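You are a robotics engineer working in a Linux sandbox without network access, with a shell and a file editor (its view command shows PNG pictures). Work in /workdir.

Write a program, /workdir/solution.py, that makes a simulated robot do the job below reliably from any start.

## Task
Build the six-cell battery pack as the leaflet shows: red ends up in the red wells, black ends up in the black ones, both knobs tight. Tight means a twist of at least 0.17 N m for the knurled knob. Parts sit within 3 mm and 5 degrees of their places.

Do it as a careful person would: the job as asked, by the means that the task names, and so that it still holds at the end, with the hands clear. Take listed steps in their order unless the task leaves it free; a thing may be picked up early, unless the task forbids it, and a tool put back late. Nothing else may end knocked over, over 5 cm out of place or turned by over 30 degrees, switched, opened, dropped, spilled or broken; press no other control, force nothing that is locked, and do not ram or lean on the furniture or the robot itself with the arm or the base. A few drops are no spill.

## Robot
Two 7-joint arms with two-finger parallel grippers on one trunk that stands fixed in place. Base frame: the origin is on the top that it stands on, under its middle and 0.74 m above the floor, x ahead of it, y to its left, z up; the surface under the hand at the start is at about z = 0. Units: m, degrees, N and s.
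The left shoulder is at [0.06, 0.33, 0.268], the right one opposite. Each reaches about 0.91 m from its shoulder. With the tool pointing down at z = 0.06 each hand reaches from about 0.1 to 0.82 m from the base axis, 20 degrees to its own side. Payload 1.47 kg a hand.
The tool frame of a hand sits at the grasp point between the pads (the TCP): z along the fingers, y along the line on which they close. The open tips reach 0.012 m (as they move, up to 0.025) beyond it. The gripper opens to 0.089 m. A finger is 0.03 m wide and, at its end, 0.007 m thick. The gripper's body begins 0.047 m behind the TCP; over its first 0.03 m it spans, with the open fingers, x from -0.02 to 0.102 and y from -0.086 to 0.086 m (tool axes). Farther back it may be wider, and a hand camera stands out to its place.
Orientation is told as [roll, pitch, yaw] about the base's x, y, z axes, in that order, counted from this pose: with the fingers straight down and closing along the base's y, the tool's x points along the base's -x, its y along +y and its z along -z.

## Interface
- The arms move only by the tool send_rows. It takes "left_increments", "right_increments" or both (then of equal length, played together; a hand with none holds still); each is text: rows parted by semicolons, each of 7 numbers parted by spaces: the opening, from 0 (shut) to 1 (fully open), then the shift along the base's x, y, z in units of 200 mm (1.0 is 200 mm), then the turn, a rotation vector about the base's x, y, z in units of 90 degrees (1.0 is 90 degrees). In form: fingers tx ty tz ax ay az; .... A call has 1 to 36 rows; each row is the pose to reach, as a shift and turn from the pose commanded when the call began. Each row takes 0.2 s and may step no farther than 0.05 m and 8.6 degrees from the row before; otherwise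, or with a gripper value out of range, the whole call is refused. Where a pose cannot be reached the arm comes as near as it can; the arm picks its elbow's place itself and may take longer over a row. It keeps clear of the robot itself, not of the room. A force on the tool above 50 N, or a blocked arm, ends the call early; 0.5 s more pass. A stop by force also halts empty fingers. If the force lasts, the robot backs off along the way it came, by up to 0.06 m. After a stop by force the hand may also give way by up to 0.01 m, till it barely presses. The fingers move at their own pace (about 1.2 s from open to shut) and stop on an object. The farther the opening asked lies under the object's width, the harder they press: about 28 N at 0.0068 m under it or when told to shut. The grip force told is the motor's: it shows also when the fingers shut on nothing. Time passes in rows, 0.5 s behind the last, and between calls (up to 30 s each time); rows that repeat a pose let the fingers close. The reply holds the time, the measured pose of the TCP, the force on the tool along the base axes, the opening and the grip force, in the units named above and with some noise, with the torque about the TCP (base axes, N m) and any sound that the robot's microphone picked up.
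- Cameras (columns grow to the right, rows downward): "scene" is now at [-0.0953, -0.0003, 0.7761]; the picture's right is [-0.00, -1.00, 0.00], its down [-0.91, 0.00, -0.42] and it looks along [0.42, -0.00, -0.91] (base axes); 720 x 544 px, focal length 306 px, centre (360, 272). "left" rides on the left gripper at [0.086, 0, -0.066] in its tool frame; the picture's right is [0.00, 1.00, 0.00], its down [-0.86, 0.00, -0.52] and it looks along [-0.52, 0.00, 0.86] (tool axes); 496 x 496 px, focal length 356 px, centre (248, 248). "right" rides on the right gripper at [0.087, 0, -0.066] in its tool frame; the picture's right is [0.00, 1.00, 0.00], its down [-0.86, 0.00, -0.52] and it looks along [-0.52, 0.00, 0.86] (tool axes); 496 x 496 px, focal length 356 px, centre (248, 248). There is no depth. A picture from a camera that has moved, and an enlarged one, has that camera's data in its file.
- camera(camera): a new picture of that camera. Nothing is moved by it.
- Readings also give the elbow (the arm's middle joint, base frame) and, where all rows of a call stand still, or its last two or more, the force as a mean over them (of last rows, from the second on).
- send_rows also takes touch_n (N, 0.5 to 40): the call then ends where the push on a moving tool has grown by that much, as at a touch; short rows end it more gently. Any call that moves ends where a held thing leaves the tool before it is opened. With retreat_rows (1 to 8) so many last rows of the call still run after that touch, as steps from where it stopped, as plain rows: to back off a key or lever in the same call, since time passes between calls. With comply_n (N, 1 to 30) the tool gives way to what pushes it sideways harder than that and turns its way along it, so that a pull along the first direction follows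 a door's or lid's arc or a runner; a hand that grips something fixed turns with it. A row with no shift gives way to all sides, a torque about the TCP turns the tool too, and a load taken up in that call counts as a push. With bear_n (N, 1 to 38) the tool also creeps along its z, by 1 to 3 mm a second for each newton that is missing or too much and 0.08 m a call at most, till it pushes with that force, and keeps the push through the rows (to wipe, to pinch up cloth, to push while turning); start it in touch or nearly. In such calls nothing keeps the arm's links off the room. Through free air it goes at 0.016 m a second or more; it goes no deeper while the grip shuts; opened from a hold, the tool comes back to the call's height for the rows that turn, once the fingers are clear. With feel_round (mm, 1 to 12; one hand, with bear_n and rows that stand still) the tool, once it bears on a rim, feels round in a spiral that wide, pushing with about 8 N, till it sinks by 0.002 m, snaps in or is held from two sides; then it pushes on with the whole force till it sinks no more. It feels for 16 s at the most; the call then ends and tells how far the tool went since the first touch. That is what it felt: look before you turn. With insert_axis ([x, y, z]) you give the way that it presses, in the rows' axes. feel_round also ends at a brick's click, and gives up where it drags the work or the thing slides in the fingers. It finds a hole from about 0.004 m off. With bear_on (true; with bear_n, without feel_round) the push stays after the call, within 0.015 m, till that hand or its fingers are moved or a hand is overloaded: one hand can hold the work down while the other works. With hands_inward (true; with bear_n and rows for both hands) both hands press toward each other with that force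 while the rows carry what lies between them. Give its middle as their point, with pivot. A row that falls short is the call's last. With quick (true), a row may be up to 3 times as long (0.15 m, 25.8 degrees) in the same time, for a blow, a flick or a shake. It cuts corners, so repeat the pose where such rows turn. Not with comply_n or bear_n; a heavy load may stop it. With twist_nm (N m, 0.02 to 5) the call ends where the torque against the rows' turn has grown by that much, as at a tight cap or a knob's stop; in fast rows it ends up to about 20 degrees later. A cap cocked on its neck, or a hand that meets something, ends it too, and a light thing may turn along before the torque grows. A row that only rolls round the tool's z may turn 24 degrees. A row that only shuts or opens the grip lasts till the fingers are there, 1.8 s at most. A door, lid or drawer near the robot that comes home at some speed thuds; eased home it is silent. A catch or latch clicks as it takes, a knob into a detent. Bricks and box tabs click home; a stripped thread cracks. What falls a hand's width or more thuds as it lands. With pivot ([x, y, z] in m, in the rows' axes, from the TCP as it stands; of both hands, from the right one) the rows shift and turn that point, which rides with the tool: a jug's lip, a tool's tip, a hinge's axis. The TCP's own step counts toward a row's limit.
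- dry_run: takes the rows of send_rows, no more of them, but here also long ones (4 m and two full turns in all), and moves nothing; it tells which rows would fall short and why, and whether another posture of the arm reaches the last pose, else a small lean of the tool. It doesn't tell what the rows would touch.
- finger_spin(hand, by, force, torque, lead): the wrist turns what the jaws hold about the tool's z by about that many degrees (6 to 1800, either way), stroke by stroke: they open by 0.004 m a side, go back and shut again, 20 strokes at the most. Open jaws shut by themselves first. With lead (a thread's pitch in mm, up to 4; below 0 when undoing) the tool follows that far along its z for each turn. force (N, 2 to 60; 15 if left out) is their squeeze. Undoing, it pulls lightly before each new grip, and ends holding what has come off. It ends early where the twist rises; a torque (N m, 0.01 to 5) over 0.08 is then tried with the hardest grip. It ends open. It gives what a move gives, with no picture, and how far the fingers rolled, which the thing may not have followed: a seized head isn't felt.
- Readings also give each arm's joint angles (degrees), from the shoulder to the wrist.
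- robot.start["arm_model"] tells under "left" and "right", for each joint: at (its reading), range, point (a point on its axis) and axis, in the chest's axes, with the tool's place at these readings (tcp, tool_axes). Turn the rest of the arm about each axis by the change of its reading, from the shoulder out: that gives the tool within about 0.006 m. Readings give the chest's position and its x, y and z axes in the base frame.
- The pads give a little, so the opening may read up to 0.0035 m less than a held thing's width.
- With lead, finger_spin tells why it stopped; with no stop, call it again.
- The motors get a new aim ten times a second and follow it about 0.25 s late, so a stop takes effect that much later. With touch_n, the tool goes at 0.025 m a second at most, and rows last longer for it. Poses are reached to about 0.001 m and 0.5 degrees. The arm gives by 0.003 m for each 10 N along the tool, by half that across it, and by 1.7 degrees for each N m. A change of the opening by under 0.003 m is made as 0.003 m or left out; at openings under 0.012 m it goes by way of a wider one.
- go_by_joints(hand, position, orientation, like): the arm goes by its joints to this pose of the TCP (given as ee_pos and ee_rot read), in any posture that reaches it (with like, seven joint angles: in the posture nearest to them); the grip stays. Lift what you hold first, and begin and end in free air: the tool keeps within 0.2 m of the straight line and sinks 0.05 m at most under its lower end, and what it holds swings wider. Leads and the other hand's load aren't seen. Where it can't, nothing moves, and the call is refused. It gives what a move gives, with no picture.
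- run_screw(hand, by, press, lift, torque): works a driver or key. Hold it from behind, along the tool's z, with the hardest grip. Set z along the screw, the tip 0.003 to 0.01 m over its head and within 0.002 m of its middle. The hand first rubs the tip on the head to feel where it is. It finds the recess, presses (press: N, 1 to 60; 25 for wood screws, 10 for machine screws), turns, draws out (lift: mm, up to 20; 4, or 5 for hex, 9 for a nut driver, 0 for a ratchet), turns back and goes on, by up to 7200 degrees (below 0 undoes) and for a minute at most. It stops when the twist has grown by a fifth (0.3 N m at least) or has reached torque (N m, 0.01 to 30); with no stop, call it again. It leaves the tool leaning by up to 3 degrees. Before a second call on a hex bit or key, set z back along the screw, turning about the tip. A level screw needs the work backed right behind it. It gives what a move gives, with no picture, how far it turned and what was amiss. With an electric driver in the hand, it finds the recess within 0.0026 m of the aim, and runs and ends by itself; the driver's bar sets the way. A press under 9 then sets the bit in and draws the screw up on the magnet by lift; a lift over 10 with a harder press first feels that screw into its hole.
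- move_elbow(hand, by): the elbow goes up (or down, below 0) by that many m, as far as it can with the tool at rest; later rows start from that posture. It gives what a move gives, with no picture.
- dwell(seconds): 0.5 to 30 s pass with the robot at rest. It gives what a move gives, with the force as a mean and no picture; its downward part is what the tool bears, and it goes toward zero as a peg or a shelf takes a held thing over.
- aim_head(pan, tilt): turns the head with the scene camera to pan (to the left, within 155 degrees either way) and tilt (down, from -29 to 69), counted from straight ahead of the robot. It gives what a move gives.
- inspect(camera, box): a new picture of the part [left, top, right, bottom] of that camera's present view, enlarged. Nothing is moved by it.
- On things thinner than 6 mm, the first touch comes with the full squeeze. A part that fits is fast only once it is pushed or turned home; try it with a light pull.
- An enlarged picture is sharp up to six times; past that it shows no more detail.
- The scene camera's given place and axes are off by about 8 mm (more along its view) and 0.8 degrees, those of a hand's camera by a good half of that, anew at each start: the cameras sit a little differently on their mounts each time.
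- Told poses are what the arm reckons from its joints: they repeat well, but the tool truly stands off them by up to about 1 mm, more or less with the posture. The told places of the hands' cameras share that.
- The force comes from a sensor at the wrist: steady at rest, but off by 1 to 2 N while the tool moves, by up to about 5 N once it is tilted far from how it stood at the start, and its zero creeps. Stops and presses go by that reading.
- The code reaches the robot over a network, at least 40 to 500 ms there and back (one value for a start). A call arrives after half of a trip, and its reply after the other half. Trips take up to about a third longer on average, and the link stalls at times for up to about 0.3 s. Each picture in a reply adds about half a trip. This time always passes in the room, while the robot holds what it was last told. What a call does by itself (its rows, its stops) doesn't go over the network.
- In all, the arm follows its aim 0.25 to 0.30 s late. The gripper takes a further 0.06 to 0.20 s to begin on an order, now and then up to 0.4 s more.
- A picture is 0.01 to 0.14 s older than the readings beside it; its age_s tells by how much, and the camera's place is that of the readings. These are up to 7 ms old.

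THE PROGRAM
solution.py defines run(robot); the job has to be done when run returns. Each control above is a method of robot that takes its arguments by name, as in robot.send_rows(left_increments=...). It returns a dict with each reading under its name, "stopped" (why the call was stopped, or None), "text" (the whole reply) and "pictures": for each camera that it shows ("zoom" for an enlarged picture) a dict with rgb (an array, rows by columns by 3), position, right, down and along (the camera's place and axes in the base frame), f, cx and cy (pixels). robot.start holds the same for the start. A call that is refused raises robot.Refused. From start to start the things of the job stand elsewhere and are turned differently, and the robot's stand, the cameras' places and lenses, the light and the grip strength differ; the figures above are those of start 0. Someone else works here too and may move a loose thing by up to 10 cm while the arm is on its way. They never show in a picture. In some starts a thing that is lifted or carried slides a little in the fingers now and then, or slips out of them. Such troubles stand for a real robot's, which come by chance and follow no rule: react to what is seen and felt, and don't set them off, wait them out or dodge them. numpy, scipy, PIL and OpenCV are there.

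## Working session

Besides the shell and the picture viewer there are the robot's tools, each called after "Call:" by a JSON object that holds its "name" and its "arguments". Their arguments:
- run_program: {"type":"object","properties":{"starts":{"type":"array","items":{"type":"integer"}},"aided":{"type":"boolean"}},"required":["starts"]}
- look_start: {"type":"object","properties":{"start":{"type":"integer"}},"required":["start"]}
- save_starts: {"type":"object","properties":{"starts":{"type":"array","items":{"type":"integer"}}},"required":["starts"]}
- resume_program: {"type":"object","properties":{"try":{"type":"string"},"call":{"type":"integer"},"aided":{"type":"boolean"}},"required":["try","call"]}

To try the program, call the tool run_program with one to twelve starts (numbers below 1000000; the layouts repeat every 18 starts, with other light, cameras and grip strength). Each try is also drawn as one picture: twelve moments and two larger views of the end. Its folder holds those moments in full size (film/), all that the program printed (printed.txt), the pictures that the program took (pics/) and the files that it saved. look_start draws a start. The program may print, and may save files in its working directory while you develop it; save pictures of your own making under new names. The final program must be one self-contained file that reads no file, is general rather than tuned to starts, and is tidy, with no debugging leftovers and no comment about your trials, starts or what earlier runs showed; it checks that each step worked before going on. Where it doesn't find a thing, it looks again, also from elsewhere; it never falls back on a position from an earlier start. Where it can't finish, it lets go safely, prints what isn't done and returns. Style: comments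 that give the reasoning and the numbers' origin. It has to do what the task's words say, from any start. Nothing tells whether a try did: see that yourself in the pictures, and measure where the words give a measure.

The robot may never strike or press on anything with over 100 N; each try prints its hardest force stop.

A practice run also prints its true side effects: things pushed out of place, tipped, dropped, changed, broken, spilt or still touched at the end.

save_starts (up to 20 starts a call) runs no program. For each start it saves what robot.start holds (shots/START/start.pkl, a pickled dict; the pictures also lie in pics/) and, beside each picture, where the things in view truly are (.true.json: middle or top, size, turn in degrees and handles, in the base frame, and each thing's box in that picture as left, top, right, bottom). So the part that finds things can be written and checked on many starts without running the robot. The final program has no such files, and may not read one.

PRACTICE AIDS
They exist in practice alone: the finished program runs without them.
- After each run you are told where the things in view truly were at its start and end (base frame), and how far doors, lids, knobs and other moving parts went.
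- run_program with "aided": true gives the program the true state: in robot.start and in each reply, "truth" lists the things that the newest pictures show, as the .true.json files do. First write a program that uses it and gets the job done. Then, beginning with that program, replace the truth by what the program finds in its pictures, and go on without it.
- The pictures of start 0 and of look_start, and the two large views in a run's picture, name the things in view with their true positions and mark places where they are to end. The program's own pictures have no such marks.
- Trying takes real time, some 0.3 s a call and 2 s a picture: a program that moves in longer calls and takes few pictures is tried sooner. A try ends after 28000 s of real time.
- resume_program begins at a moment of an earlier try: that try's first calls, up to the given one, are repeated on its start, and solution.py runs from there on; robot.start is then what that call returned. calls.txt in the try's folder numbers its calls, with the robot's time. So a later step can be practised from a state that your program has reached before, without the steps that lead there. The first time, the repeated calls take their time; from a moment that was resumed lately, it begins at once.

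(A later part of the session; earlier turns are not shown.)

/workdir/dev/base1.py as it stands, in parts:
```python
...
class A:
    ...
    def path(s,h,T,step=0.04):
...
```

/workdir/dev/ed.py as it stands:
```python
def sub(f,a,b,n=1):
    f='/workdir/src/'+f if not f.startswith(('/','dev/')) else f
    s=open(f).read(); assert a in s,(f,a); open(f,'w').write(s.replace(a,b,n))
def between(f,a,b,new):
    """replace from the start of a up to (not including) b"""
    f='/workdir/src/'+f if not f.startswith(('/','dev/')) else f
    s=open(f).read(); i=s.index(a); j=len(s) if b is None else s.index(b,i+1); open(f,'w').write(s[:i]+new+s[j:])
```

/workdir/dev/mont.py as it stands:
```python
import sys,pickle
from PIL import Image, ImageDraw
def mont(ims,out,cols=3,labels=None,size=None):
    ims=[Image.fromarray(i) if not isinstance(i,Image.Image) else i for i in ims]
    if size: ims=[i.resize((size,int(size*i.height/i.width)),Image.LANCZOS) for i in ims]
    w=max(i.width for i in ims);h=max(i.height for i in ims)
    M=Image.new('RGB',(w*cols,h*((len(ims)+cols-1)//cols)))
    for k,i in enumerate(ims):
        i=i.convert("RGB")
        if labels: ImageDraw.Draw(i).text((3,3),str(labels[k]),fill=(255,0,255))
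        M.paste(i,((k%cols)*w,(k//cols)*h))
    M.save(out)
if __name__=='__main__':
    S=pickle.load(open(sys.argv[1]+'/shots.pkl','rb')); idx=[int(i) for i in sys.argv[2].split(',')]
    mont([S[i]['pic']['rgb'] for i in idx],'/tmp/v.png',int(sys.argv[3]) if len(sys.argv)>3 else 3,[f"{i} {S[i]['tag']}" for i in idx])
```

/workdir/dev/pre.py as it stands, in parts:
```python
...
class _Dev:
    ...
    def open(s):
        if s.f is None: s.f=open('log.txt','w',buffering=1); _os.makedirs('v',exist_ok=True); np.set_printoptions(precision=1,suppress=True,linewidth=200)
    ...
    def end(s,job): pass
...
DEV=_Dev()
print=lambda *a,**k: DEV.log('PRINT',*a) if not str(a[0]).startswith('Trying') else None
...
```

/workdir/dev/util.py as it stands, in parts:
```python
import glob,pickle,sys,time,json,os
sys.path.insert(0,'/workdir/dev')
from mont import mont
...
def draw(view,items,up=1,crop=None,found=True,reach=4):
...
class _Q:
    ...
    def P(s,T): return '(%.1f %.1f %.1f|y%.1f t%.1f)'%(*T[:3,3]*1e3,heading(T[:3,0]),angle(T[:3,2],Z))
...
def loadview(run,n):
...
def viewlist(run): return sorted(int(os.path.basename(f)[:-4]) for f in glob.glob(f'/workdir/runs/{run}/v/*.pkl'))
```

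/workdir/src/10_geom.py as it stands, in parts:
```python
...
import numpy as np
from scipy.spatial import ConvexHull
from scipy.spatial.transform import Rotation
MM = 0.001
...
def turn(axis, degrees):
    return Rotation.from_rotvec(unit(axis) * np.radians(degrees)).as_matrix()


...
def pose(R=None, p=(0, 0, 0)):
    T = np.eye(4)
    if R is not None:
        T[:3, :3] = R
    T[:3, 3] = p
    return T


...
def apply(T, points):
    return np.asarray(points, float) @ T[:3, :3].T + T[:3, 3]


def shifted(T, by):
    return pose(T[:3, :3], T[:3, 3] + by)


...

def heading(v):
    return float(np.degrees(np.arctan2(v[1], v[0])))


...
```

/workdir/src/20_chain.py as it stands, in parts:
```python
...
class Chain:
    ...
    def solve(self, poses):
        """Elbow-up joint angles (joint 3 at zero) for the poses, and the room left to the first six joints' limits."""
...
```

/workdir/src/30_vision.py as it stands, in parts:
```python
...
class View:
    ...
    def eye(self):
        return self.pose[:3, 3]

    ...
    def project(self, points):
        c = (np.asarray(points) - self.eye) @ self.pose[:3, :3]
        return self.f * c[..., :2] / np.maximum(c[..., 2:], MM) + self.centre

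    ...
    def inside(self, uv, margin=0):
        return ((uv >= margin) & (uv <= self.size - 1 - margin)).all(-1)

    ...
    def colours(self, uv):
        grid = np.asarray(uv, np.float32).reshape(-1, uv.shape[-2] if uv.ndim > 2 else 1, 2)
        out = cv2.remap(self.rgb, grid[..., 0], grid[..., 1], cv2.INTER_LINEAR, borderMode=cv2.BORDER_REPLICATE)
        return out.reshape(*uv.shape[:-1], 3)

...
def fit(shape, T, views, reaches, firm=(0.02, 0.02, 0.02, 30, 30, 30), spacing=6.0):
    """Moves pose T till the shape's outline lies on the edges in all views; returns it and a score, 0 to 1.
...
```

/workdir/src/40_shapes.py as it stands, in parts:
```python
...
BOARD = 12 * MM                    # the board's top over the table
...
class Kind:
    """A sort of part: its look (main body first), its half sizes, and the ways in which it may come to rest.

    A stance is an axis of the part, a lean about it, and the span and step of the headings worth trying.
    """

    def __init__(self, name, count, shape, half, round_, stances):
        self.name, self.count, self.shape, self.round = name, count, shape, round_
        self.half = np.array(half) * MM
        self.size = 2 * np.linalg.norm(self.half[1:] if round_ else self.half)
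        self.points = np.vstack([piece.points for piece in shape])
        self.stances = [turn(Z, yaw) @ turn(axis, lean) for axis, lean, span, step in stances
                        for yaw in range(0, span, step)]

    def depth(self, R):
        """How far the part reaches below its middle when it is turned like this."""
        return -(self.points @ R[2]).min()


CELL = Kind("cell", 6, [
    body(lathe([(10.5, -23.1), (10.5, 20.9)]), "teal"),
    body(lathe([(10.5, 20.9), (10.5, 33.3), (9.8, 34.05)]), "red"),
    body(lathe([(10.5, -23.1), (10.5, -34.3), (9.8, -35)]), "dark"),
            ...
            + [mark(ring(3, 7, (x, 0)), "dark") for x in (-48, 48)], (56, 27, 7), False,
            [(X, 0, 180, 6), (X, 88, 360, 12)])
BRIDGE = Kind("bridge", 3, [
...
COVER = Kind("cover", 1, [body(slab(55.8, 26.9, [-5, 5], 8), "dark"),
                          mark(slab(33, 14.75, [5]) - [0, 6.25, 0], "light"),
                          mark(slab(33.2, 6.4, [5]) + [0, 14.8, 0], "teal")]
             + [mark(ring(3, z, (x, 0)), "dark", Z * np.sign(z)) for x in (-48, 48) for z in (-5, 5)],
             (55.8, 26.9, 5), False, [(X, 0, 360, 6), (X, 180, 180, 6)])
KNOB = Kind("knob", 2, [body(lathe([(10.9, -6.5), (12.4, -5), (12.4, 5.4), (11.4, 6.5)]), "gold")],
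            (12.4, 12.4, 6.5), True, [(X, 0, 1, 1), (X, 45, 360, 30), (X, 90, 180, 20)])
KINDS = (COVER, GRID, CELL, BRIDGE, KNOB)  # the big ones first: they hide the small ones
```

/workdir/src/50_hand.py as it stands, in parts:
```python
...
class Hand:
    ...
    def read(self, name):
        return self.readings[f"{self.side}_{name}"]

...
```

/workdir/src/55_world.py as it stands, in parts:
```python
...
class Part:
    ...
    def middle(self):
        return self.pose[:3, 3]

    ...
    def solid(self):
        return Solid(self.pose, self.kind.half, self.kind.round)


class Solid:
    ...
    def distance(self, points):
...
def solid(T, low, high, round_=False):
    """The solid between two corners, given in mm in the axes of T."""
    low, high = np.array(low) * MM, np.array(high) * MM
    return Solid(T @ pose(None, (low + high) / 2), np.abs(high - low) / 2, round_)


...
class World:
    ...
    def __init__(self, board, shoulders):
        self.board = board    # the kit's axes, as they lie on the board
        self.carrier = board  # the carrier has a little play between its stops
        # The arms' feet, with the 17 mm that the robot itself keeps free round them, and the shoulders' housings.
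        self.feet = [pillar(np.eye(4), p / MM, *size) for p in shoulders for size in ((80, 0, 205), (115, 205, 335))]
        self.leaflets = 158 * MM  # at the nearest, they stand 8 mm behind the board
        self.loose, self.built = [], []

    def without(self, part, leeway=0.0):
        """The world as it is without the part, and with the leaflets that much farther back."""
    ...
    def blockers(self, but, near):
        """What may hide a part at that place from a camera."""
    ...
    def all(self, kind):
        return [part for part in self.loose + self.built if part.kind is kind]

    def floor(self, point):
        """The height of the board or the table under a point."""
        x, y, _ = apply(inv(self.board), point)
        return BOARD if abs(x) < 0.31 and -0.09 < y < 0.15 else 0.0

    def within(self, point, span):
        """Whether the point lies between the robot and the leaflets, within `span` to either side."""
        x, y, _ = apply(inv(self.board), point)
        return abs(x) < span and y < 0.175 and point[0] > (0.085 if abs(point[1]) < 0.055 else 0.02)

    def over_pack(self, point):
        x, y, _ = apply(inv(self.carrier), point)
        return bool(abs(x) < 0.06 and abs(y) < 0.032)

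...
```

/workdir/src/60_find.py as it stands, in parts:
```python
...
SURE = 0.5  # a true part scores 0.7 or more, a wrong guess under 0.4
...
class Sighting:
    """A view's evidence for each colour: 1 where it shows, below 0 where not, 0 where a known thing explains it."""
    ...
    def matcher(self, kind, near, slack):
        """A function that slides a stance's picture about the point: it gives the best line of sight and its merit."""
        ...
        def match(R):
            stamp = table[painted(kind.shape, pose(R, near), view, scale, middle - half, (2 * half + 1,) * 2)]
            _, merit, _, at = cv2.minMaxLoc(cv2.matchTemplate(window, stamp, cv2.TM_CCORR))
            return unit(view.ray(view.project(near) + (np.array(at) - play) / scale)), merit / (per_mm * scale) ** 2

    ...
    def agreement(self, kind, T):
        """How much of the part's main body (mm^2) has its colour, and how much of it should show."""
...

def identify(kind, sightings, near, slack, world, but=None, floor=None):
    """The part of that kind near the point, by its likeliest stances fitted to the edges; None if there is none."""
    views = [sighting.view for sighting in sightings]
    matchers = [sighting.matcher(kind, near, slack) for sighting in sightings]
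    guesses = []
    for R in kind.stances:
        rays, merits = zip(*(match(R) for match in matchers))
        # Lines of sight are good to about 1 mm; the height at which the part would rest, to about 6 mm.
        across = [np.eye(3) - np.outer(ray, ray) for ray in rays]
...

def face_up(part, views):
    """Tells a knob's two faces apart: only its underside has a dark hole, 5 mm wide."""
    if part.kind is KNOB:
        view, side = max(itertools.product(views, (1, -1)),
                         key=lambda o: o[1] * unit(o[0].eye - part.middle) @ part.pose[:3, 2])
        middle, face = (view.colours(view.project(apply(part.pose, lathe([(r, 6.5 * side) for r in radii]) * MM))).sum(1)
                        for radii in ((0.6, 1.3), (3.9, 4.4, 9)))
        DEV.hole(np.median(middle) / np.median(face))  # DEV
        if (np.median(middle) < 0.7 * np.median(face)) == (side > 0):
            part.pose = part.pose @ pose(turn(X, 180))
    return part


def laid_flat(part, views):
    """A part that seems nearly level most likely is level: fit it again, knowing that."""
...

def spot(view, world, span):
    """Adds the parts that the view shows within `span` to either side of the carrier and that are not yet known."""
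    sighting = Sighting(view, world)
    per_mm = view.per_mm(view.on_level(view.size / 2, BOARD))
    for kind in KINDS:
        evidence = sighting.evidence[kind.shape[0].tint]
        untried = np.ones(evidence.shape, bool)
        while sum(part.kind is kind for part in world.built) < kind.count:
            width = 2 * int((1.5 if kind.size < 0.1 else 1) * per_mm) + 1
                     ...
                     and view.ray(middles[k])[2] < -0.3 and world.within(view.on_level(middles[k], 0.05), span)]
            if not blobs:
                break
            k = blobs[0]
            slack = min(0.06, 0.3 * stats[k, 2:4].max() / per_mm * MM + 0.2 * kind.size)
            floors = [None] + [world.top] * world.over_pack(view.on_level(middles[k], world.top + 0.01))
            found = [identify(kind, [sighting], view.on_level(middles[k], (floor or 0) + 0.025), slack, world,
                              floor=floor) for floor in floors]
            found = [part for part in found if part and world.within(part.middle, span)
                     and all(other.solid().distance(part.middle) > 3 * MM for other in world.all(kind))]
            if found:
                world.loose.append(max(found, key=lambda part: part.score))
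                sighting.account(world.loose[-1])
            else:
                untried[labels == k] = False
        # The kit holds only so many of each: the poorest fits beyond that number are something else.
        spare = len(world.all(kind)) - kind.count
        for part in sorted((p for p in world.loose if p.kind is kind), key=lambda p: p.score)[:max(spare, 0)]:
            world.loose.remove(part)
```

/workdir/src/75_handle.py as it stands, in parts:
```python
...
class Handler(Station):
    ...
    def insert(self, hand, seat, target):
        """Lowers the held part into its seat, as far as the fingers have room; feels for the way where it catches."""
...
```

```bash
cd /workdir; export OMP_NUM_THREADS=1; cat > /tmp/e3.py <<'E'
import sys; sys.path.insert(0,'/workdir/dev')
from ed import *
between('60_find.py','def identify','def face_up','''def is_level(R):
    return np.abs(R[2]).max() > 0.98


def guesses(kind, sightings, near, slack, world, floor):
    """The likeliest poses of a part near the point, going by its colours alone, each with its merit."""
    eyes = [sighting.view.eye for sighting in sightings]
    matchers = [sighting.matcher(kind, near, slack) for sighting in sightings]

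    def guess(R):
        rays, merits = zip(*(match(R) for match in matchers))
        # Lines of sight are good to about 1 mm; the height at which the part would rest, to about 6 mm.
        across = [np.eye(3) - np.outer(ray, ray) for ray in rays]
        H, g = sum(across) + np.diag([0, 0, 1 / 36]), sum(A @ eye for A, eye in zip(across, eyes))
        p = np.linalg.solve(H, g + Z * (BOARD + kind.depth(R)) / 36)
        p = np.linalg.solve(H, g + Z * ((floor or world.floor(kind.foot(pose(R, p)))) + kind.depth(R)) / 36)
        miss = sum(np.linalg.norm(A @ (p - eye)) for A, eye in zip(across, eyes))
        # One view cannot tell a lean from its mirror image; in doubt, a part lies level.
        return sum(merits) * (1.08 if is_level(R) else 1) / (1 + (miss / (12 * MM)) ** 2), pose(R, p)

    ranked = sorted(map(guess, kind.stances), key=lambda g: -g[0])
    best = ranked[:5] + [g for g in ranked if is_level(g[1][:3, :3])][:1]
    best = list({id(g): g for g in best if g[0] > max(40, 0.8 * ranked[0][0])}.values())
    # Between two stances a leaning plate's end moves 15 mm, too far for the edges to draw it in.
    for k in range(len(best) if kind.size > 0.1 else 0):
        for step in (8, 4, 4, 2) if not is_level(best[k][1][:3, :3]) else ():
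            for axis in np.eye(3):
                tries = [guess(turn(axis, by) @ best[k][1][:3, :3]) for by in (step, -step)]
                best[k] = max(tries + [best[k]], key=lambda g: g[0])
    return best


def identify(kind, sightings, near, slack, world, but=None, floor=None):
    """The part of that kind near the point, by its likeliest poses fitted to the edges; None if there is none."""
    views, best = [sighting.view for sighting in sightings], None
    starts = guesses(kind, sightings, near, slack, world, floor)
    if but:
        starts.append((max([merit for merit, _ in starts], default=40), but.pose))
    for view in views:
        view.blockers = world.blockers(but, near)
    for merit, T in starts:
        firm = (0.01, 0.01, 0.003, 6, 6, 15) if len(views) == 1 else (0.01, 0.01, 0.01, 20, 20, 20)
        T, score = fit(kind.shape, T, views, (4, 3, 2, 1.5, 1), firm, 3 if len(views) == 1 else 6)
        coloured, shown = np.sum([sighting.agreement(kind, T) for sighting in sightings], 0)
        score *= min(1, coloured / max(0.65 * shown, 1))
        # Better a guess that explains much of the picture than one that fits a corner of it.
        worth = score * np.sqrt(coloured * merit)
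        if coloured > 60 and (best is None or worth > best[0]):
            best = (worth, Part(kind, T, score))
    DEV.guess(kind, near, best and best[1])  # DEV
    if best is None or best[1].score < SURE:
        return None
    return grounded(laid_flat(face_up(best[1], views), views), views, world)


''')
sub('60_find.py','''def spot(view''','''def grounded(part, views, world):
    """Seen from afar, heights err by a few millimetres: a part that nearly rests on the table or the board does."""
    gap = part.middle[2] - part.kind.depth(part.pose[:3, :3]) - world.floor(part.kind.foot(part.pose))
    error = gap - np.clip(gap, -0.5 * MM, 0.5 * MM)  # that much may be the arm's own error, which it repeats
    if error and -5 * MM < gap < 3 * MM and not world.over_pack(part.middle):
        firm = (0.01, 0.01, 0.01 * MM, 1e-3, 1e-3, 10)
        part.pose = fit(part.kind.shape, shifted(part.pose, -error * Z), views, (3, 1.5, 1), firm)[0]
    return part


def spot(view''')
sub('40_shapes.py','''        return -(self.points @ R[2]).min()
''','''        return -(self.points @ R[2]).min()

    def foot(self, T):
        """Where the part bears on what is under it: its lowest point if it leans, else its middle."""
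        return T[:3, 3] if is_level(T[:3, :3]) else apply(T, self.points[np.argmin(self.points @ T[2, :3])])
''')
sub('60_find.py','''def is_level(R):
    return np.abs(R[2]).max() > 0.98


''','')
sub('10_geom.py','''def heading(v):''','''def is_level(R):
    """Whether one of these axes is within about 10 degrees of plumb."""
    return np.abs(R[2]).max() > 0.98


def heading(v):''')
sub('40_shapes.py','''            [(X, 0, 180, 6), (X, 88, 360, 12)])''','''            [(X, 0, 180, 6), (X, 88, 360, 12)] + leaning(range(15, 90, 20)))''')
sub('40_shapes.py','''             (55.8, 26.9, 5), False, [(X, 0, 360, 6), (X, 180, 180, 6)])''','''             (55.8, 26.9, 5), False, [(X, 0, 360, 6), (X, 180, 180, 6)] + leaning((15, 35, 55, -15, -35, -55, 75, 105,
                                                                                   125, 145, 165)))''')
sub('40_shapes.py','''CELL = Kind("cell"''','''def leaning(angles):
    """The stances of a plate that has come to lean on something, by its side or by its end."""
    return [(axis, lean, 360, 15) for axis in (X, Y) for lean in angles]


CELL = Kind("cell"''')
E
python3 /tmp/e3.py; cd dev; time python3 reg.py '020_start27' '020_start43' '020_start48'
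```

```text
020_start27: 13 ex, med 0.5 z90 0.6; 21 surveys; 205s
    S#420 ['cover(474.4 165.4 20.1|y-88.2 t148.4)0.82 d247'] miss [('cover', [0.366, -0.053, 0.06], 55)]
    S#431 ['cover(432.9 257.1 63.0|y-28.6 t53.4)0.94 d317'] miss [('cover', [0.366, -0.053, 0.06], 55)]
    S#434 ['cover(474.3 165.4 20.3|y-88.0 t148.4)0.83 d247'] miss [('cover', [0.366, -0.053, 0.06], 55)]
    S#439 [] miss [('cover', [0.366, -0.053, 0.06], 55)]
    S#456 ['cover(474.9 165.6 19.5|y-88.7 t148.4)0.83 d247'] miss [('cover', [0.366, -0.053, 0.06], 55)]
    S#459 ['cover(448.3 258.2 39.0|y88.2 t55.1)0.86 d323'] miss [('cover', [0.366, -0.053, 0.06], 55)]
    S#467 ['cover(474.3 165.5 20.3|y-88.0 t148.4)0.83 d247'] miss [('cover', [0.366, -0.053, 0.06], 55)]
    S#475 ['cover(433.2 260.0 62.5|y159.0 t53.5)0.94 d320'] miss [('cover', [0.366, -0.053, 0.06], 55)]
    S#483 ['cover(474.5 165.8 20.0|y-88.2 t148.4)0.81 d247'] miss [('cover', [0.366, -0.053, 0.06], 55)]
    S#486 ['cover(474.3 165.5 20.3|y-88.0 t148.4)0.83 d247'] miss [('cover', [0.366, -0.053, 0.06], 55)]
    S#495 ['cover(474.4 165.6 20.2|y-88.1 t148.4)0.83 d247'] miss [('cover', [0.366, -0.053, 0.06], 55)]
    S#498 ['cover(448.1 258.2 39.0|y88.2 t55.4)0.89 d323'] miss [('cover', [0.366, -0.053, 0.06], 55)]
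    S#506 ['cover(474.5 165.5 20.1|y-88.2 t148.4)0.82 d247'] miss [('cover', [0.366, -0.053, 0.06], 55)]
    S#509 ['cover(474.1 165.9 20.5|y-87.8 t148.4)0.81 d247'] miss [('cover', [0.366, -0.053, 0.06], 55)]
    S#514 [] miss [('cover', [0.366, -0.053, 0.06], 55)]
    S#568 ['cover(474.8 171.8 19.6|y-88.5 t148.5)0.78 d253'] miss [('cover', [0.366, -0.053, 0.06], 55)]
020_start43: 33 ex, med 1.8 z90 1.0; 37 surveys; 80s
    X#641 knob (88.4 208.3 5.3|y61.8 t70.9) 0.93 true ([0.089, 0.21, 0.007], 180)
    S#726 [] miss [('knob', [0.039, 0.194, 0.007], 180)]
    S#729 [] miss [('knob', [0.039, 0.194, 0.007], 180)]
    S#734 [] miss [('knob', [0.039, 0.194, 0.007], 180)]
    X#748 knob (38.9 191.8 6.2|y58.5 t74.0) 0.86 true ([0.039, 0.194, 0.007], 180)
    S#760 [] miss [('knob', [0.039, 0.194, 0.007], 180)]
    S#763 [] miss [('knob', [0.039, 0.194, 0.007], 180)]
    S#768 [] miss [('knob', [0.039, 0.194, 0.007], 180)]
    S#795 [] miss [('knob', [0.039, 0.194, 0.007], 180)]
    S#798 [] miss [('knob', [0.039, 0.194, 0.007], 180)]
    S#803 [] miss [('knob', [0.039, 0.194, 0.007], 180)]
    X#826 knob (39.6 191.2 7.9|y57.9 t73.7) 0.86 true ([0.039, 0.194, 0.007], 180)
    S#838 [] miss [('knob', [0.039, 0.194, 0.007], 180)]
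    S#841 [] miss [('knob', [0.039, 0.194, 0.007], 180)]
    S#846 [] miss [('knob', [0.039, 0.194, 0.007], 180)]
    X#860 knob (39.4 191.5 7.0|y62.0 t74.0) 0.91 true ([0.039, 0.194, 0.007], 180)
    S#872 [] miss [('knob', [0.039, 0.194, 0.007], 180)]
    S#875 [] miss [('knob', [0.039, 0.194, 0.007], 180)]
    S#880 [] miss [('knob', [0.039, 0.194, 0.007], 180)]
    X#894 knob (40.2 190.9 8.2|y62.5 t74.2) 0.91 true ([0.039, 0.194, 0.007], 180)
    S#908 [] miss [('knob', [0.039, 0.194, 0.007], 180)]
    S#911 [] miss [('knob', [0.039, 0.194, 0.007], 180)]
    S#916 [] miss [('knob', [0.039, 0.194, 0.007], 180)]
    X#930 knob (42.6 189.2 12.8|y59.9 t74.5) 0.88 true ([0.039, 0.194, 0.007], 180)
020_start48: 16 ex, med 0.7 z90 0.7; 7 surveys; 63s
    S#272 ['grid(391.7 -97.4 43.0|y92.2 t93.3)0.51 d27'] miss [('grid', [0.403, -0.099, 0.019], 0)]
real	3m27.620s
user	5m48.466s
sys	0m0.682s
```

```bash
cd /workdir; export OMP_NUM_THREADS=1; cat > /tmp/c3.py <<'E'
import sys; sys.path.insert(0,'/workdir/dev')
from util import *
import util
G=[]; util.DEV.guess=lambda k,n,p: G.append((k,n,p))
ims=[]
for n in (418,419,429):
    v=loadview('020_start27',n); w=v.world; w.loose=[]; G.clear(); t=time.process_time()
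    s=Sighting(v,w); e=s.evidence['dark']
    spot(v,w,0.44); print(n,time.process_time()-t,[(k.name,np.round(n*1e3),p and (DEV.P(p.pose),round(p.score,2))) for k,n,p in G if k is COVER])
    v.blockers=[]
    ims+=[draw(v,[(p.kind.shape,p.pose) for k,n,p in G if p and k is COVER]),np.dstack([(e>0)*255,(e==0)*120,e*0]).astype(np.uint8)]
mont(ims,'/tmp/v.png',2)
E
rm -f /tmp/v.png; python3 /tmp/c3.py
```

```text
418 5.667823299 [('cover', array([456., 198.,  25.]), ('(474.4 165.4 20.1|y-88.2 t148.4)', np.float64(0.82))), ('cover', array([366., -53.,  25.]), ('(353.0 -35.1 17.1|y132.9 t179.0)', np.float64(0.44))), ('cover', array([456., 270.,  25.]), ('(432.5 261.1 61.9|y-8.9 t54.7)', np.float64(0.63))), ('cover', array([286.,  27.,  25.]), ('(358.1 -29.7 17.2|y123.3 t177.1)', np.float64(0.44))), ('cover', array([329., 161.,  25.]), ('(312.7 138.8 61.1|y19.7 t127.1)', np.float64(0.3)))]
419 4.1648008590000005 [('cover', array([456., 201.,  25.]), ('(473.9 164.6 20.9|y-87.6 t148.2)', np.float64(0.81))), ('cover', array([456., 268.,  25.]), ('(445.7 257.1 38.3|y89.9 t57.7)', np.float64(0.73))), ('cover', array([399., 196.,  25.]), ('(374.3 156.3 62.7|y-12.0 t125.3)', np.float64(0.24))), ('cover', array([398., 137.,  25.]), ('(373.4 155.7 64.7|y165.6 t64.2)', np.float64(0.24)))]
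429 4.478854958000001 [('cover', array([338., -25.,  25.]), ('(352.5 -35.2 17.1|y133.1 t179.3)', np.float64(0.49))), ('cover', array([283., -23., 124.]), ('(299.5 -23.7 104.8|y140.2 t178.2)', np.float64(0.27))), ('cover', array([456., 202.,  25.]), ('(474.2 165.4 20.4|y-87.9 t148.4)', np.float64(0.83))), ('cover', array([456., 270.,  25.]), ('(432.9 257.1 63.0|y-28.6 t53.4)', np.float64(0.94))), ('cover', array([329., 161.,  25.]), ('(308.0 144.8 60.8|y23.3 t123.2)', np.float64(0.45)))]
```

View /tmp/v.png

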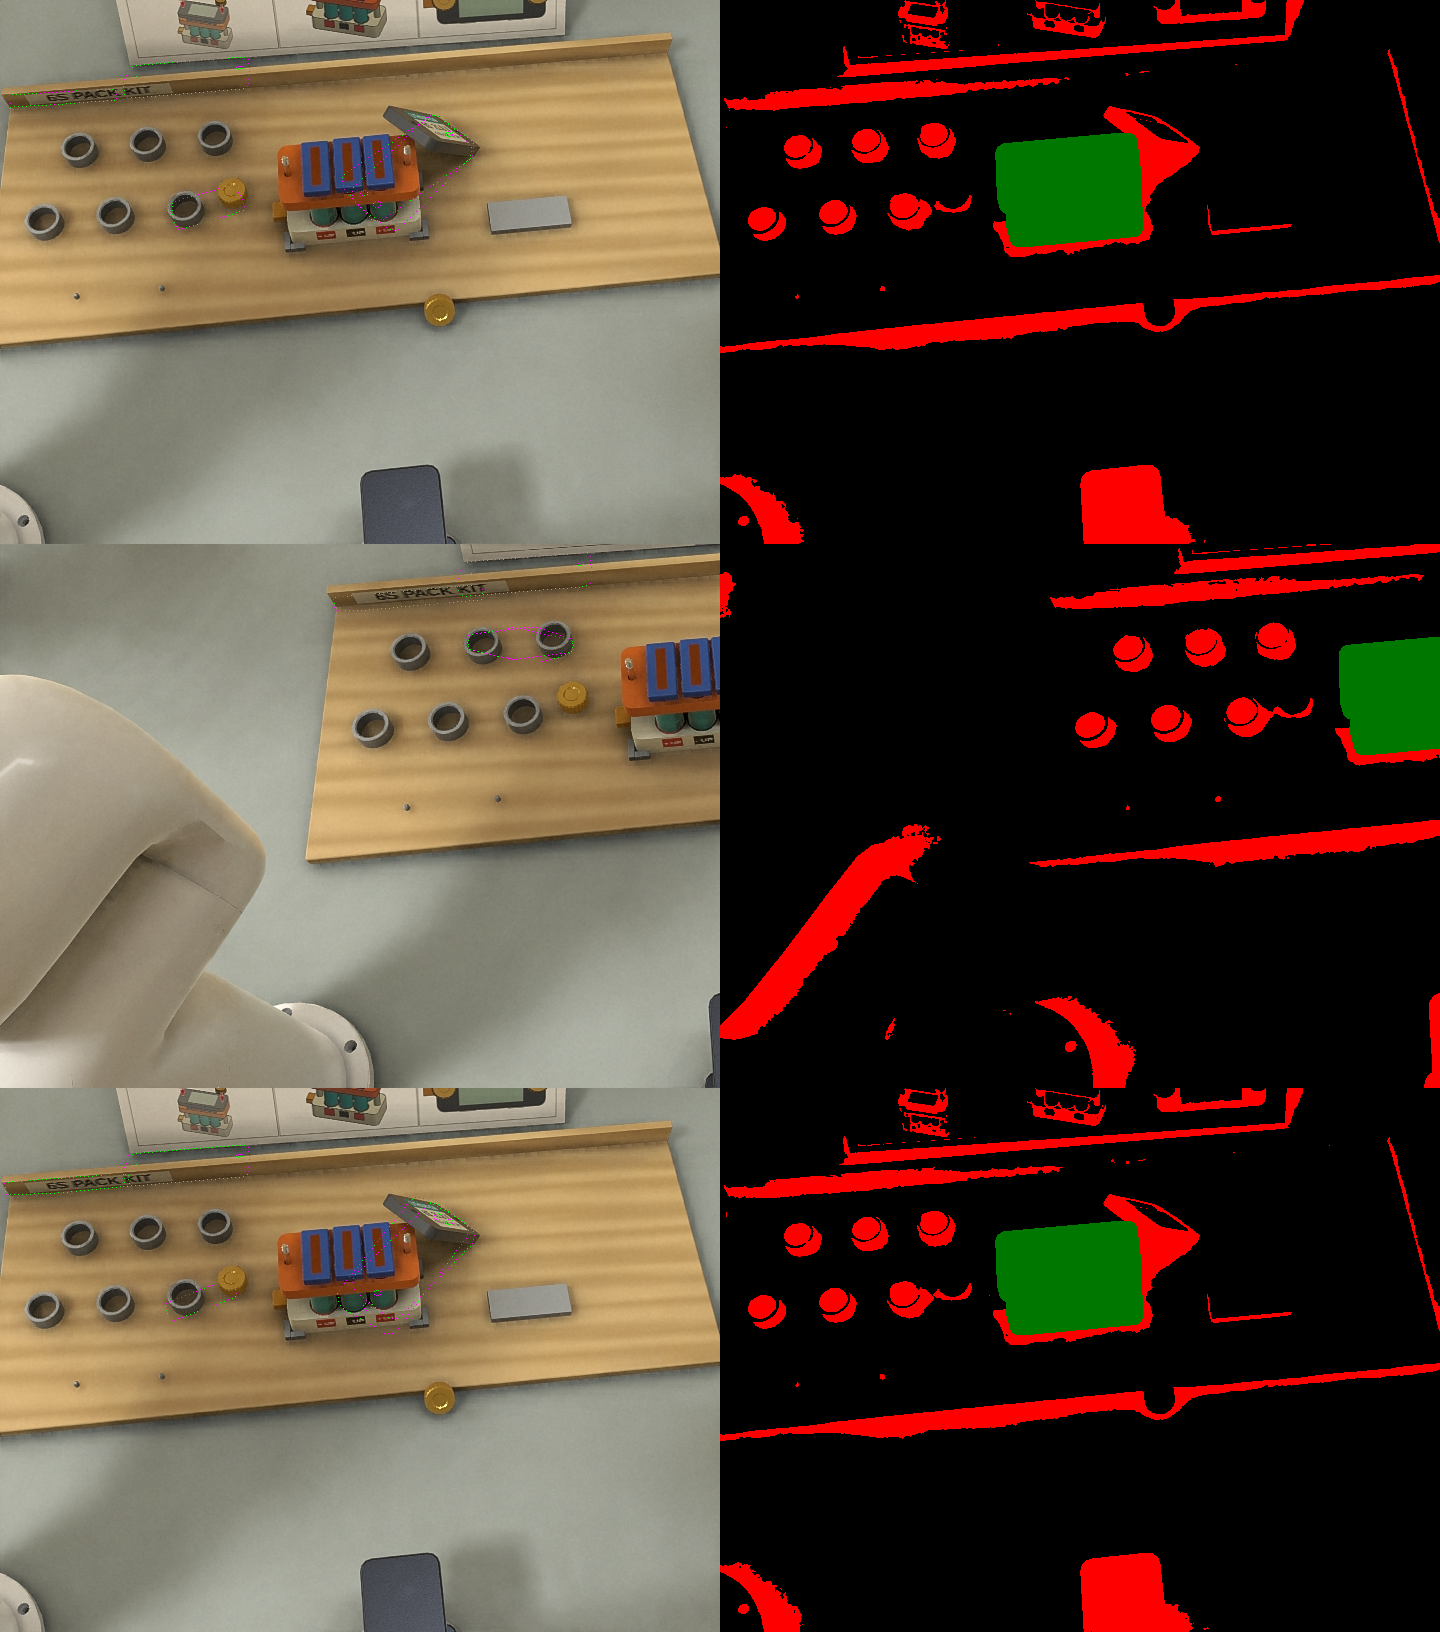

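```bash
cd /workdir; export OMP_NUM_THREADS=1; cat > /tmp/c4.py <<'E'
import sys; sys.path.insert(0,'/workdir/dev')
from util import *
import util
G=[]; util.DEV.guess=lambda k,n,p: G.append((k,n,p))
ims=[]; lab=[]
for n in [n for n in viewlist('020_start27') if n>420]:
    v=loadview('020_start27',n)
    if v.cam=='scene': continue
    w=v.world; w.loose=[p for p in w.loose if p.kind is KNOB]; G.clear(); t=time.process_time()
    uv=v.project(np.array([0.366,-0.053,0.06]))
    spot(v,w,0.8); print(n,'in' if v.inside(uv) else '--','%.0fs'%(time.process_time()-t),[(DEV.P(p.pose),round(float(p.score),2)) for k,n,p in G if k is COVER and p and p.score>0.4])
    v.blockers=[]
    if v.inside(uv,-40): ims.append(draw(v,[(p.kind.shape,p.pose) for k,n,p in G if p and k is COVER and p.score>0.4])); lab.append(n)
mont(ims[:12],'/tmp/v.png',4,lab[:12])
E
rm -f /tmp/v.png; python3 /tmp/c4.py
```

```text
422 -- 1s []
426 in 1s []
441 in 0s []
444 in 1s [('(331.0 -71.2 20.8|y25.2 t175.7)', 0.55)]
447 in 0s []
451 in 0s []
461 -- 0s []
463 -- 0s []
469 -- 0s []
471 -- 0s []
477 -- 0s []
479 -- 0s []
488 -- 0s []
490 -- 0s []
500 -- 0s []
502 -- 0s []
516 in 1s []
519 in 0s []
522 -- 1s []
526 in 0s []
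528 -- 1s []
530 in 0s []
532 in 0s []
534 -- 2s []
538 -- 0s []
540 in 1s [('(365.1 -46.8 47.2|y-55.3 t27.8)', 0.66)]
543 in 3s [('(224.9 37.4 27.4|y89.9 t90.0)', 0.53)]
546 -- 2s []
549 -- 0s []
551 -- 0s []
553 -- 1s []
555 -- 0s []
558 -- 1s [('(450.2 -522.2 33.5|y-89.7 t89.0)', 0.49)]
560 -- 1s [('(418.3 -310.2 23.8|y-3.5 t136.7)', 0.58)]
562 -- 1s []
564 -- 2s [('(312.3 -285.4 48.9|y-2.8 t75.8)', 0.41), ('(371.5 -505.2 39.9|y124.8 t39.2)', 0.48)]
570 -- 0s []
572 -- 0s []
```

View /tmp/v.png

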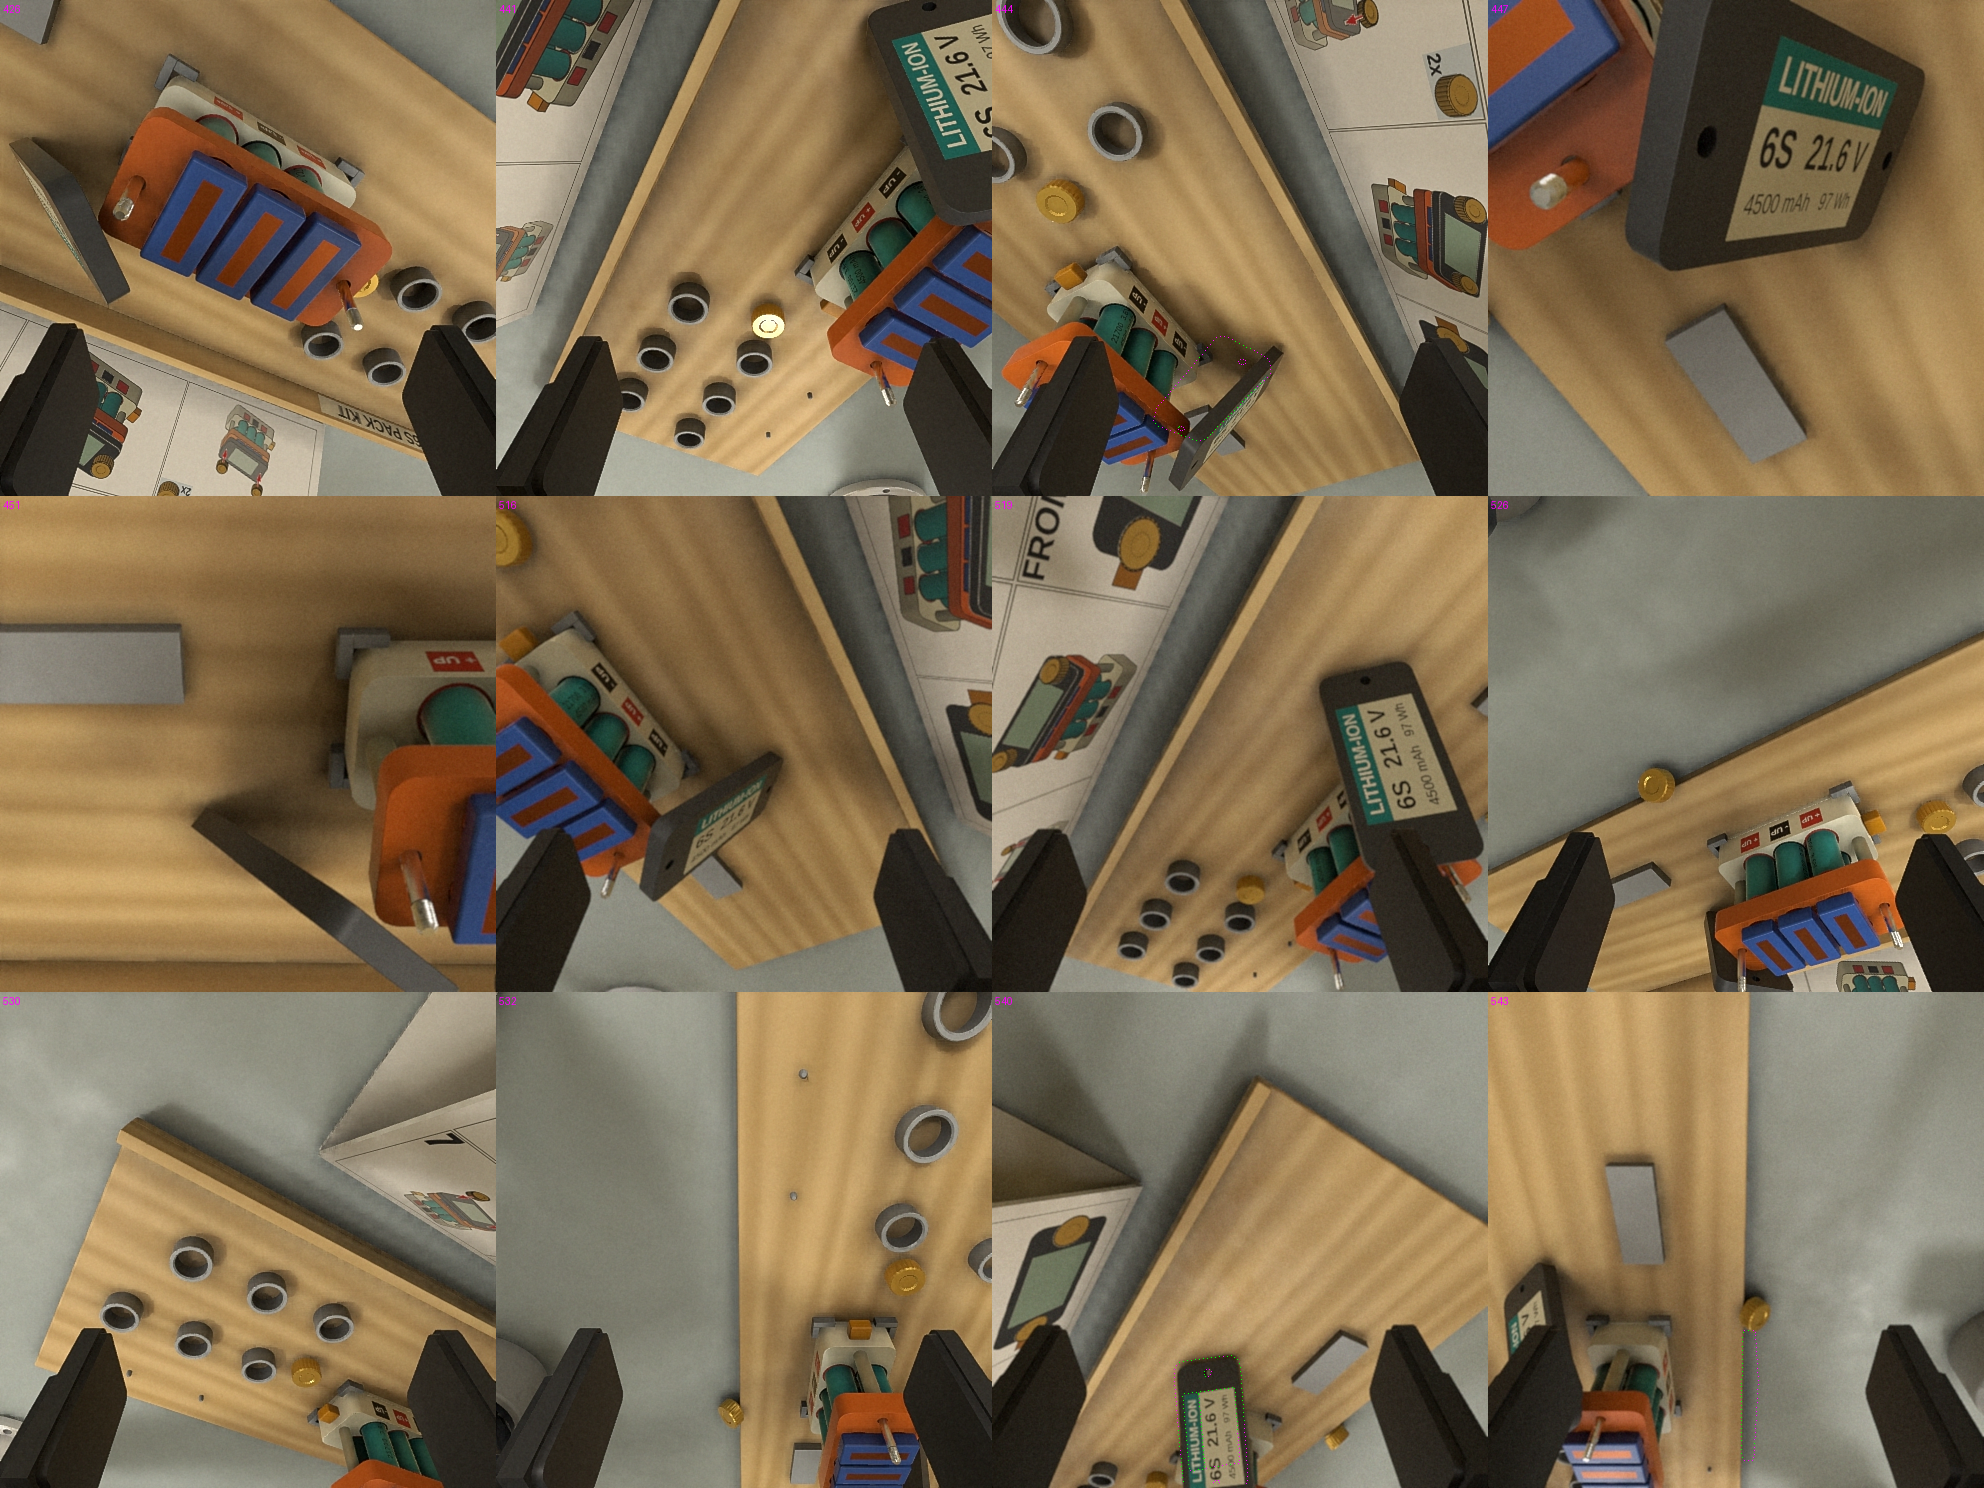

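```bash
cd /workdir; export OMP_NUM_THREADS=1; cat > /tmp/e4.py <<'E'
import sys; sys.path.insert(0,'/workdir/dev')
from ed import *
sub('10_geom.py','from scipy.spatial import ConvexHull','from scipy.ndimage import gaussian_filter\nfrom scipy.spatial import ConvexHull')
sub('40_shapes.py',''' + leaning(range(15, 90, 20)))''',''', range(15, 90, 20))''')
between('40_shapes.py',''' + leaning((15, 35''','''KNOB = ''',''', [*range(15, 170, 20), -15, -35, -55])
''')
between('40_shapes.py','def leaning','CELL = Kind','')
between('40_shapes.py','''    A stance is an axis''','''    def depth''','''    A stance is an axis of the part, a lean about it, and the span and step of the headings worth trying.
    A plate that has fallen may also lean on something, by its side or by its end, at one of the angles in `leans`.
    """

    def __init__(self, name, count, shape, half, round_, stances, leans=()):
        self.name, self.count, self.shape, self.round = name, count, shape, round_
        self.half = np.array(half) * MM
        self.size = 2 * np.linalg.norm(self.half[1:] if round_ else self.half)
        self.points = np.vstack([piece.points for piece in shape])
        self.stances, self.leans = (
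            [turn(Z, yaw) @ turn(axis, lean) for axis, lean, span, step in ways for yaw in range(0, span, step)]
            for ways in (stances, itertools.product((X, Y), leans, [360], [15])))

''')
sub('60_find.py','''    ranked = sorted(map(guess, kind.stances), key=lambda g: -g[0])
    best = ranked[:5] + [g for g in ranked if is_level(g[1][:3, :3])][:1]
    best = list({id(g): g for g in best if g[0] > max(40, 0.8 * ranked[0][0])}.values())
    # Between two stances a leaning plate's end moves 15 mm, too far for the edges to draw it in.
    for k in range(len(best) if kind.size > 0.1 else 0):
        for step in (8, 4, 4, 2) if not is_level(best[k][1][:3, :3]) else ():
            for axis in np.eye(3):
                tries = [guess(turn(axis, by) @ best[k][1][:3, :3]) for by in (step, -step)]
                best[k] = max(tries + [best[k]], key=lambda g: g[0])
    return best
''','''    def refined(best):
        """Between two stances a leaning plate's end moves 15 mm, too far for the edges to draw it in."""
        for step, axis in itertools.product((8, 4, 4, 2), np.eye(3)):
            best = max([best] + [guess(turn(axis, by) @ best[1][:3, :3]) for by in (step, -step)], key=lambda g: g[0])
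        return best

    def five_best(stances):
        return sorted(map(guess, stances), key=lambda g: -g[0])[:5]

    # In a single view, any strip of shadow passes for a leaning plate seen edge-on.
    found = five_best(kind.stances) + [refined(g) for g in five_best(kind.leans if len(sightings) > 1 else [])]
    return [(merit, T) for merit, T in found if merit > max(40, 0.8 * max(merit for merit, _ in found))]
''')
sub('60_find.py','''            found = [part for part in found if part and world.within(part.middle, span)
''','''            found = [part for part in found if part and world.within(part.middle, span)
                     and all(np.linalg.norm(part.middle - place) > 15 * MM for place in world.missing[kind])
''')
s=open('/workdir/src/60_find.py').read().rstrip('\n')+'''


def seek(kind, sightings, place, world):
    """A part not yet known, within 0.12 m of the place; it is tried wherever the views agree on its colours."""
    step = 6 * MM
    points = np.moveaxis(np.mgrid[-0.12:0.12:step, -0.12:0.12:step, step:0.13:step], 0, -1) + place * [1, 1, 0]
    votes = np.zeros((len(sightings), *points.shape[:3]))
    for vote, sighting in zip(votes, sightings):
        evidence = np.max([sighting.evidence[p.tint] for p in kind.shape if p.tint in (kind.shape[0].tint, "teal")], 0)
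        uv = np.round(sighting.view.project(points)).astype(int)
        inside = sighting.view.inside(uv)
        vote[inside] = evidence[uv[inside][:, 1], uv[inside][:, 0]]
    density = gaussian_filter(1.0 * (votes.min(0) >= 0) * (votes.sum(0) > 1), kind.size / 6 / step, mode="constant")
    found = []
    while len(found) < 6 and density.max() > 0.01:
        near = points.reshape(-1, 3)[density.argmax()]
        density[np.linalg.norm(points - near, axis=-1) < kind.size / 3] = 0
        found.append(identify(kind, sightings, near, 0.01 + kind.size / 6, world))
    found = [part for part in found if part and world.is_new(part, 0.5)]
    return max(found, key=lambda part: part.score, default=None)
'''
open('/workdir/src/60_find.py','w').write(s)
between('60_find.py','''            found = [part for part in found if part and world.within(part.middle, span)
''','''            if found:''','''            found = [part for part in found if part and world.is_new(part, span)
                     and all(np.linalg.norm(part.middle - place) > 15 * MM for place in world.missing[kind])]
''')
sub('55_world.py','''    def over_pack(''','''    def is_new(self, part, span):
        """Whether the part lies within that span, and not where another of its kind is known to be."""
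        return self.within(part.middle, span) and all(other.solid().distance(part.middle) > 3 * MM
                                                      for other in self.all(part.kind))

    def over_pack(''')
sub('55_world.py','''        self.loose, self.built = [], []
''','''        self.loose, self.built = [], []
        self.missing = {kind: [] for kind in KINDS}  # places where a part fell, or was not found at a close look
''')
E
python3 /tmp/e4.py; sed -n 52,62p src/40_shapes.py; cat > /tmp/c5.py <<'E'
import sys; sys.path.insert(0,'/workdir/dev')
from util import *
import util
G=[]; util.DEV.guess=lambda k,n,p: G.append((k,n,p))
for ns in ((516,519,540),(444,519,543),(426,441,444),(426,516,543),(444,540,543),(447,451),(426,519,540)):
    V=[loadview('020_start27',n) for n in ns]; w=V[0].world; w.loose=[p for p in w.loose if p.kind is KNOB]; G.clear(); t=time.process_time()
    p=seek(COVER,[Sighting(v,w) for v in V],np.array([0.316,-0.013,0.1]),w)
    print(ns,p and (DEV.P(p.pose),round(p.score,2)),'%.0fs'%(time.process_time()-t),[(np.round(n*1e3).astype(int).tolist(),p and round(float(p.score),2)) for k,n,p in G])
E
python3 /tmp/c5.py
```

```text
BOARD_SHAPE = [body(block((-310, -90, -38), (310, 150, -26)), "gold"),
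               body(block((-310, 142, -26), (310, 150, -4)), "gold")]
RING_SHAPE = [body(lathe([(14.3, -26), (14.3, -14)], at, 16)) for at in RINGS]


class Kind:
    """A sort of part: its look (main body first), its half sizes, and the ways in which it may come to rest.

    A stance is an axis of the part, a lean about it, and the span and step of the headings worth trying.
    A plate that has fallen may also lean on something, by its side or by its end, at one of the angles in `leans`.
    """
(516, 519, 540) ('(365.4 -53.8 60.0|y-46.3 t54.7)', np.float64(0.87)) 18s [([382, -55, 30], 0.87), ([376, -25, 60], 0.87), ([370, -91, 12], 0.21), ([346, -55, 54], 0.87), ([352, -25, 24], 0.86), ([412, -73, 6], 0.32)]
(444, 519, 543) ('(365.2 -53.4 60.0|y-46.5 t54.8)', np.float64(0.86)) 15s [([376, -43, 24], 0.29), ([376, -85, 18], 0.34), ([364, -7, 42], 0.48), ([346, -19, 6], 0.33), ([346, -67, 42], 0.86), ([382, -37, 66], 0.86)]
(426, 441, 444) ('(365.2 -53.6 60.0|y-46.5 t54.8)', np.float64(0.76)) 16s [([370, -43, 30], 0.72), ([358, -43, 72], 0.76), ([382, -79, 12], 0.28), ([394, -25, 60], 0.27), ([322, -55, 90], 0.16), ([334, -61, 42], 0.58)]
(426, 516, 543) ('(365.4 -53.7 60.0|y-46.6 t54.8)', np.float64(0.86)) 16s [([364, -49, 30], 0.86), ([358, -43, 72], 0.39), ([394, -31, 54], 0.86), ([328, -61, 48], 0.4), ([388, -73, 6], 0.24), ([322, -55, 90], 0.4)]
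(444, 540, 543) ('(365.1 -53.3 60.0|y-46.3 t54.9)', np.float64(0.86)) 17s [([370, -55, 24], 0.31), ([382, -19, 42], 0.68), ([334, -67, 42], 0.86), ([382, -91, 6], 0.27), ([352, -19, 12], 0.39), ([412, -55, 24], 0.6)]
(447, 451) ('(365.2 -53.6 60.0|y-46.2 t54.7)', np.float64(0.95)) 12s [([334, -49, 36], 0.32), ([376, -55, 24], 0.36), ([340, -49, 78], 0.28), ([376, -31, 60], 0.38), ([358, -79, 54], 0.95), ([310, -73, 60], 0.18)]
(426, 519, 540) ('(365.5 -53.8 60.0|y-46.4 t54.8)', np.float64(0.8)) 16s [([382, -55, 24], 0.62), ([370, -19, 42], 0.61), ([388, -85, 54], 0.8), ([364, -91, 12], 0.51), ([358, -55, 60], 0.8), ([400, -43, 60], 0.8)]
```

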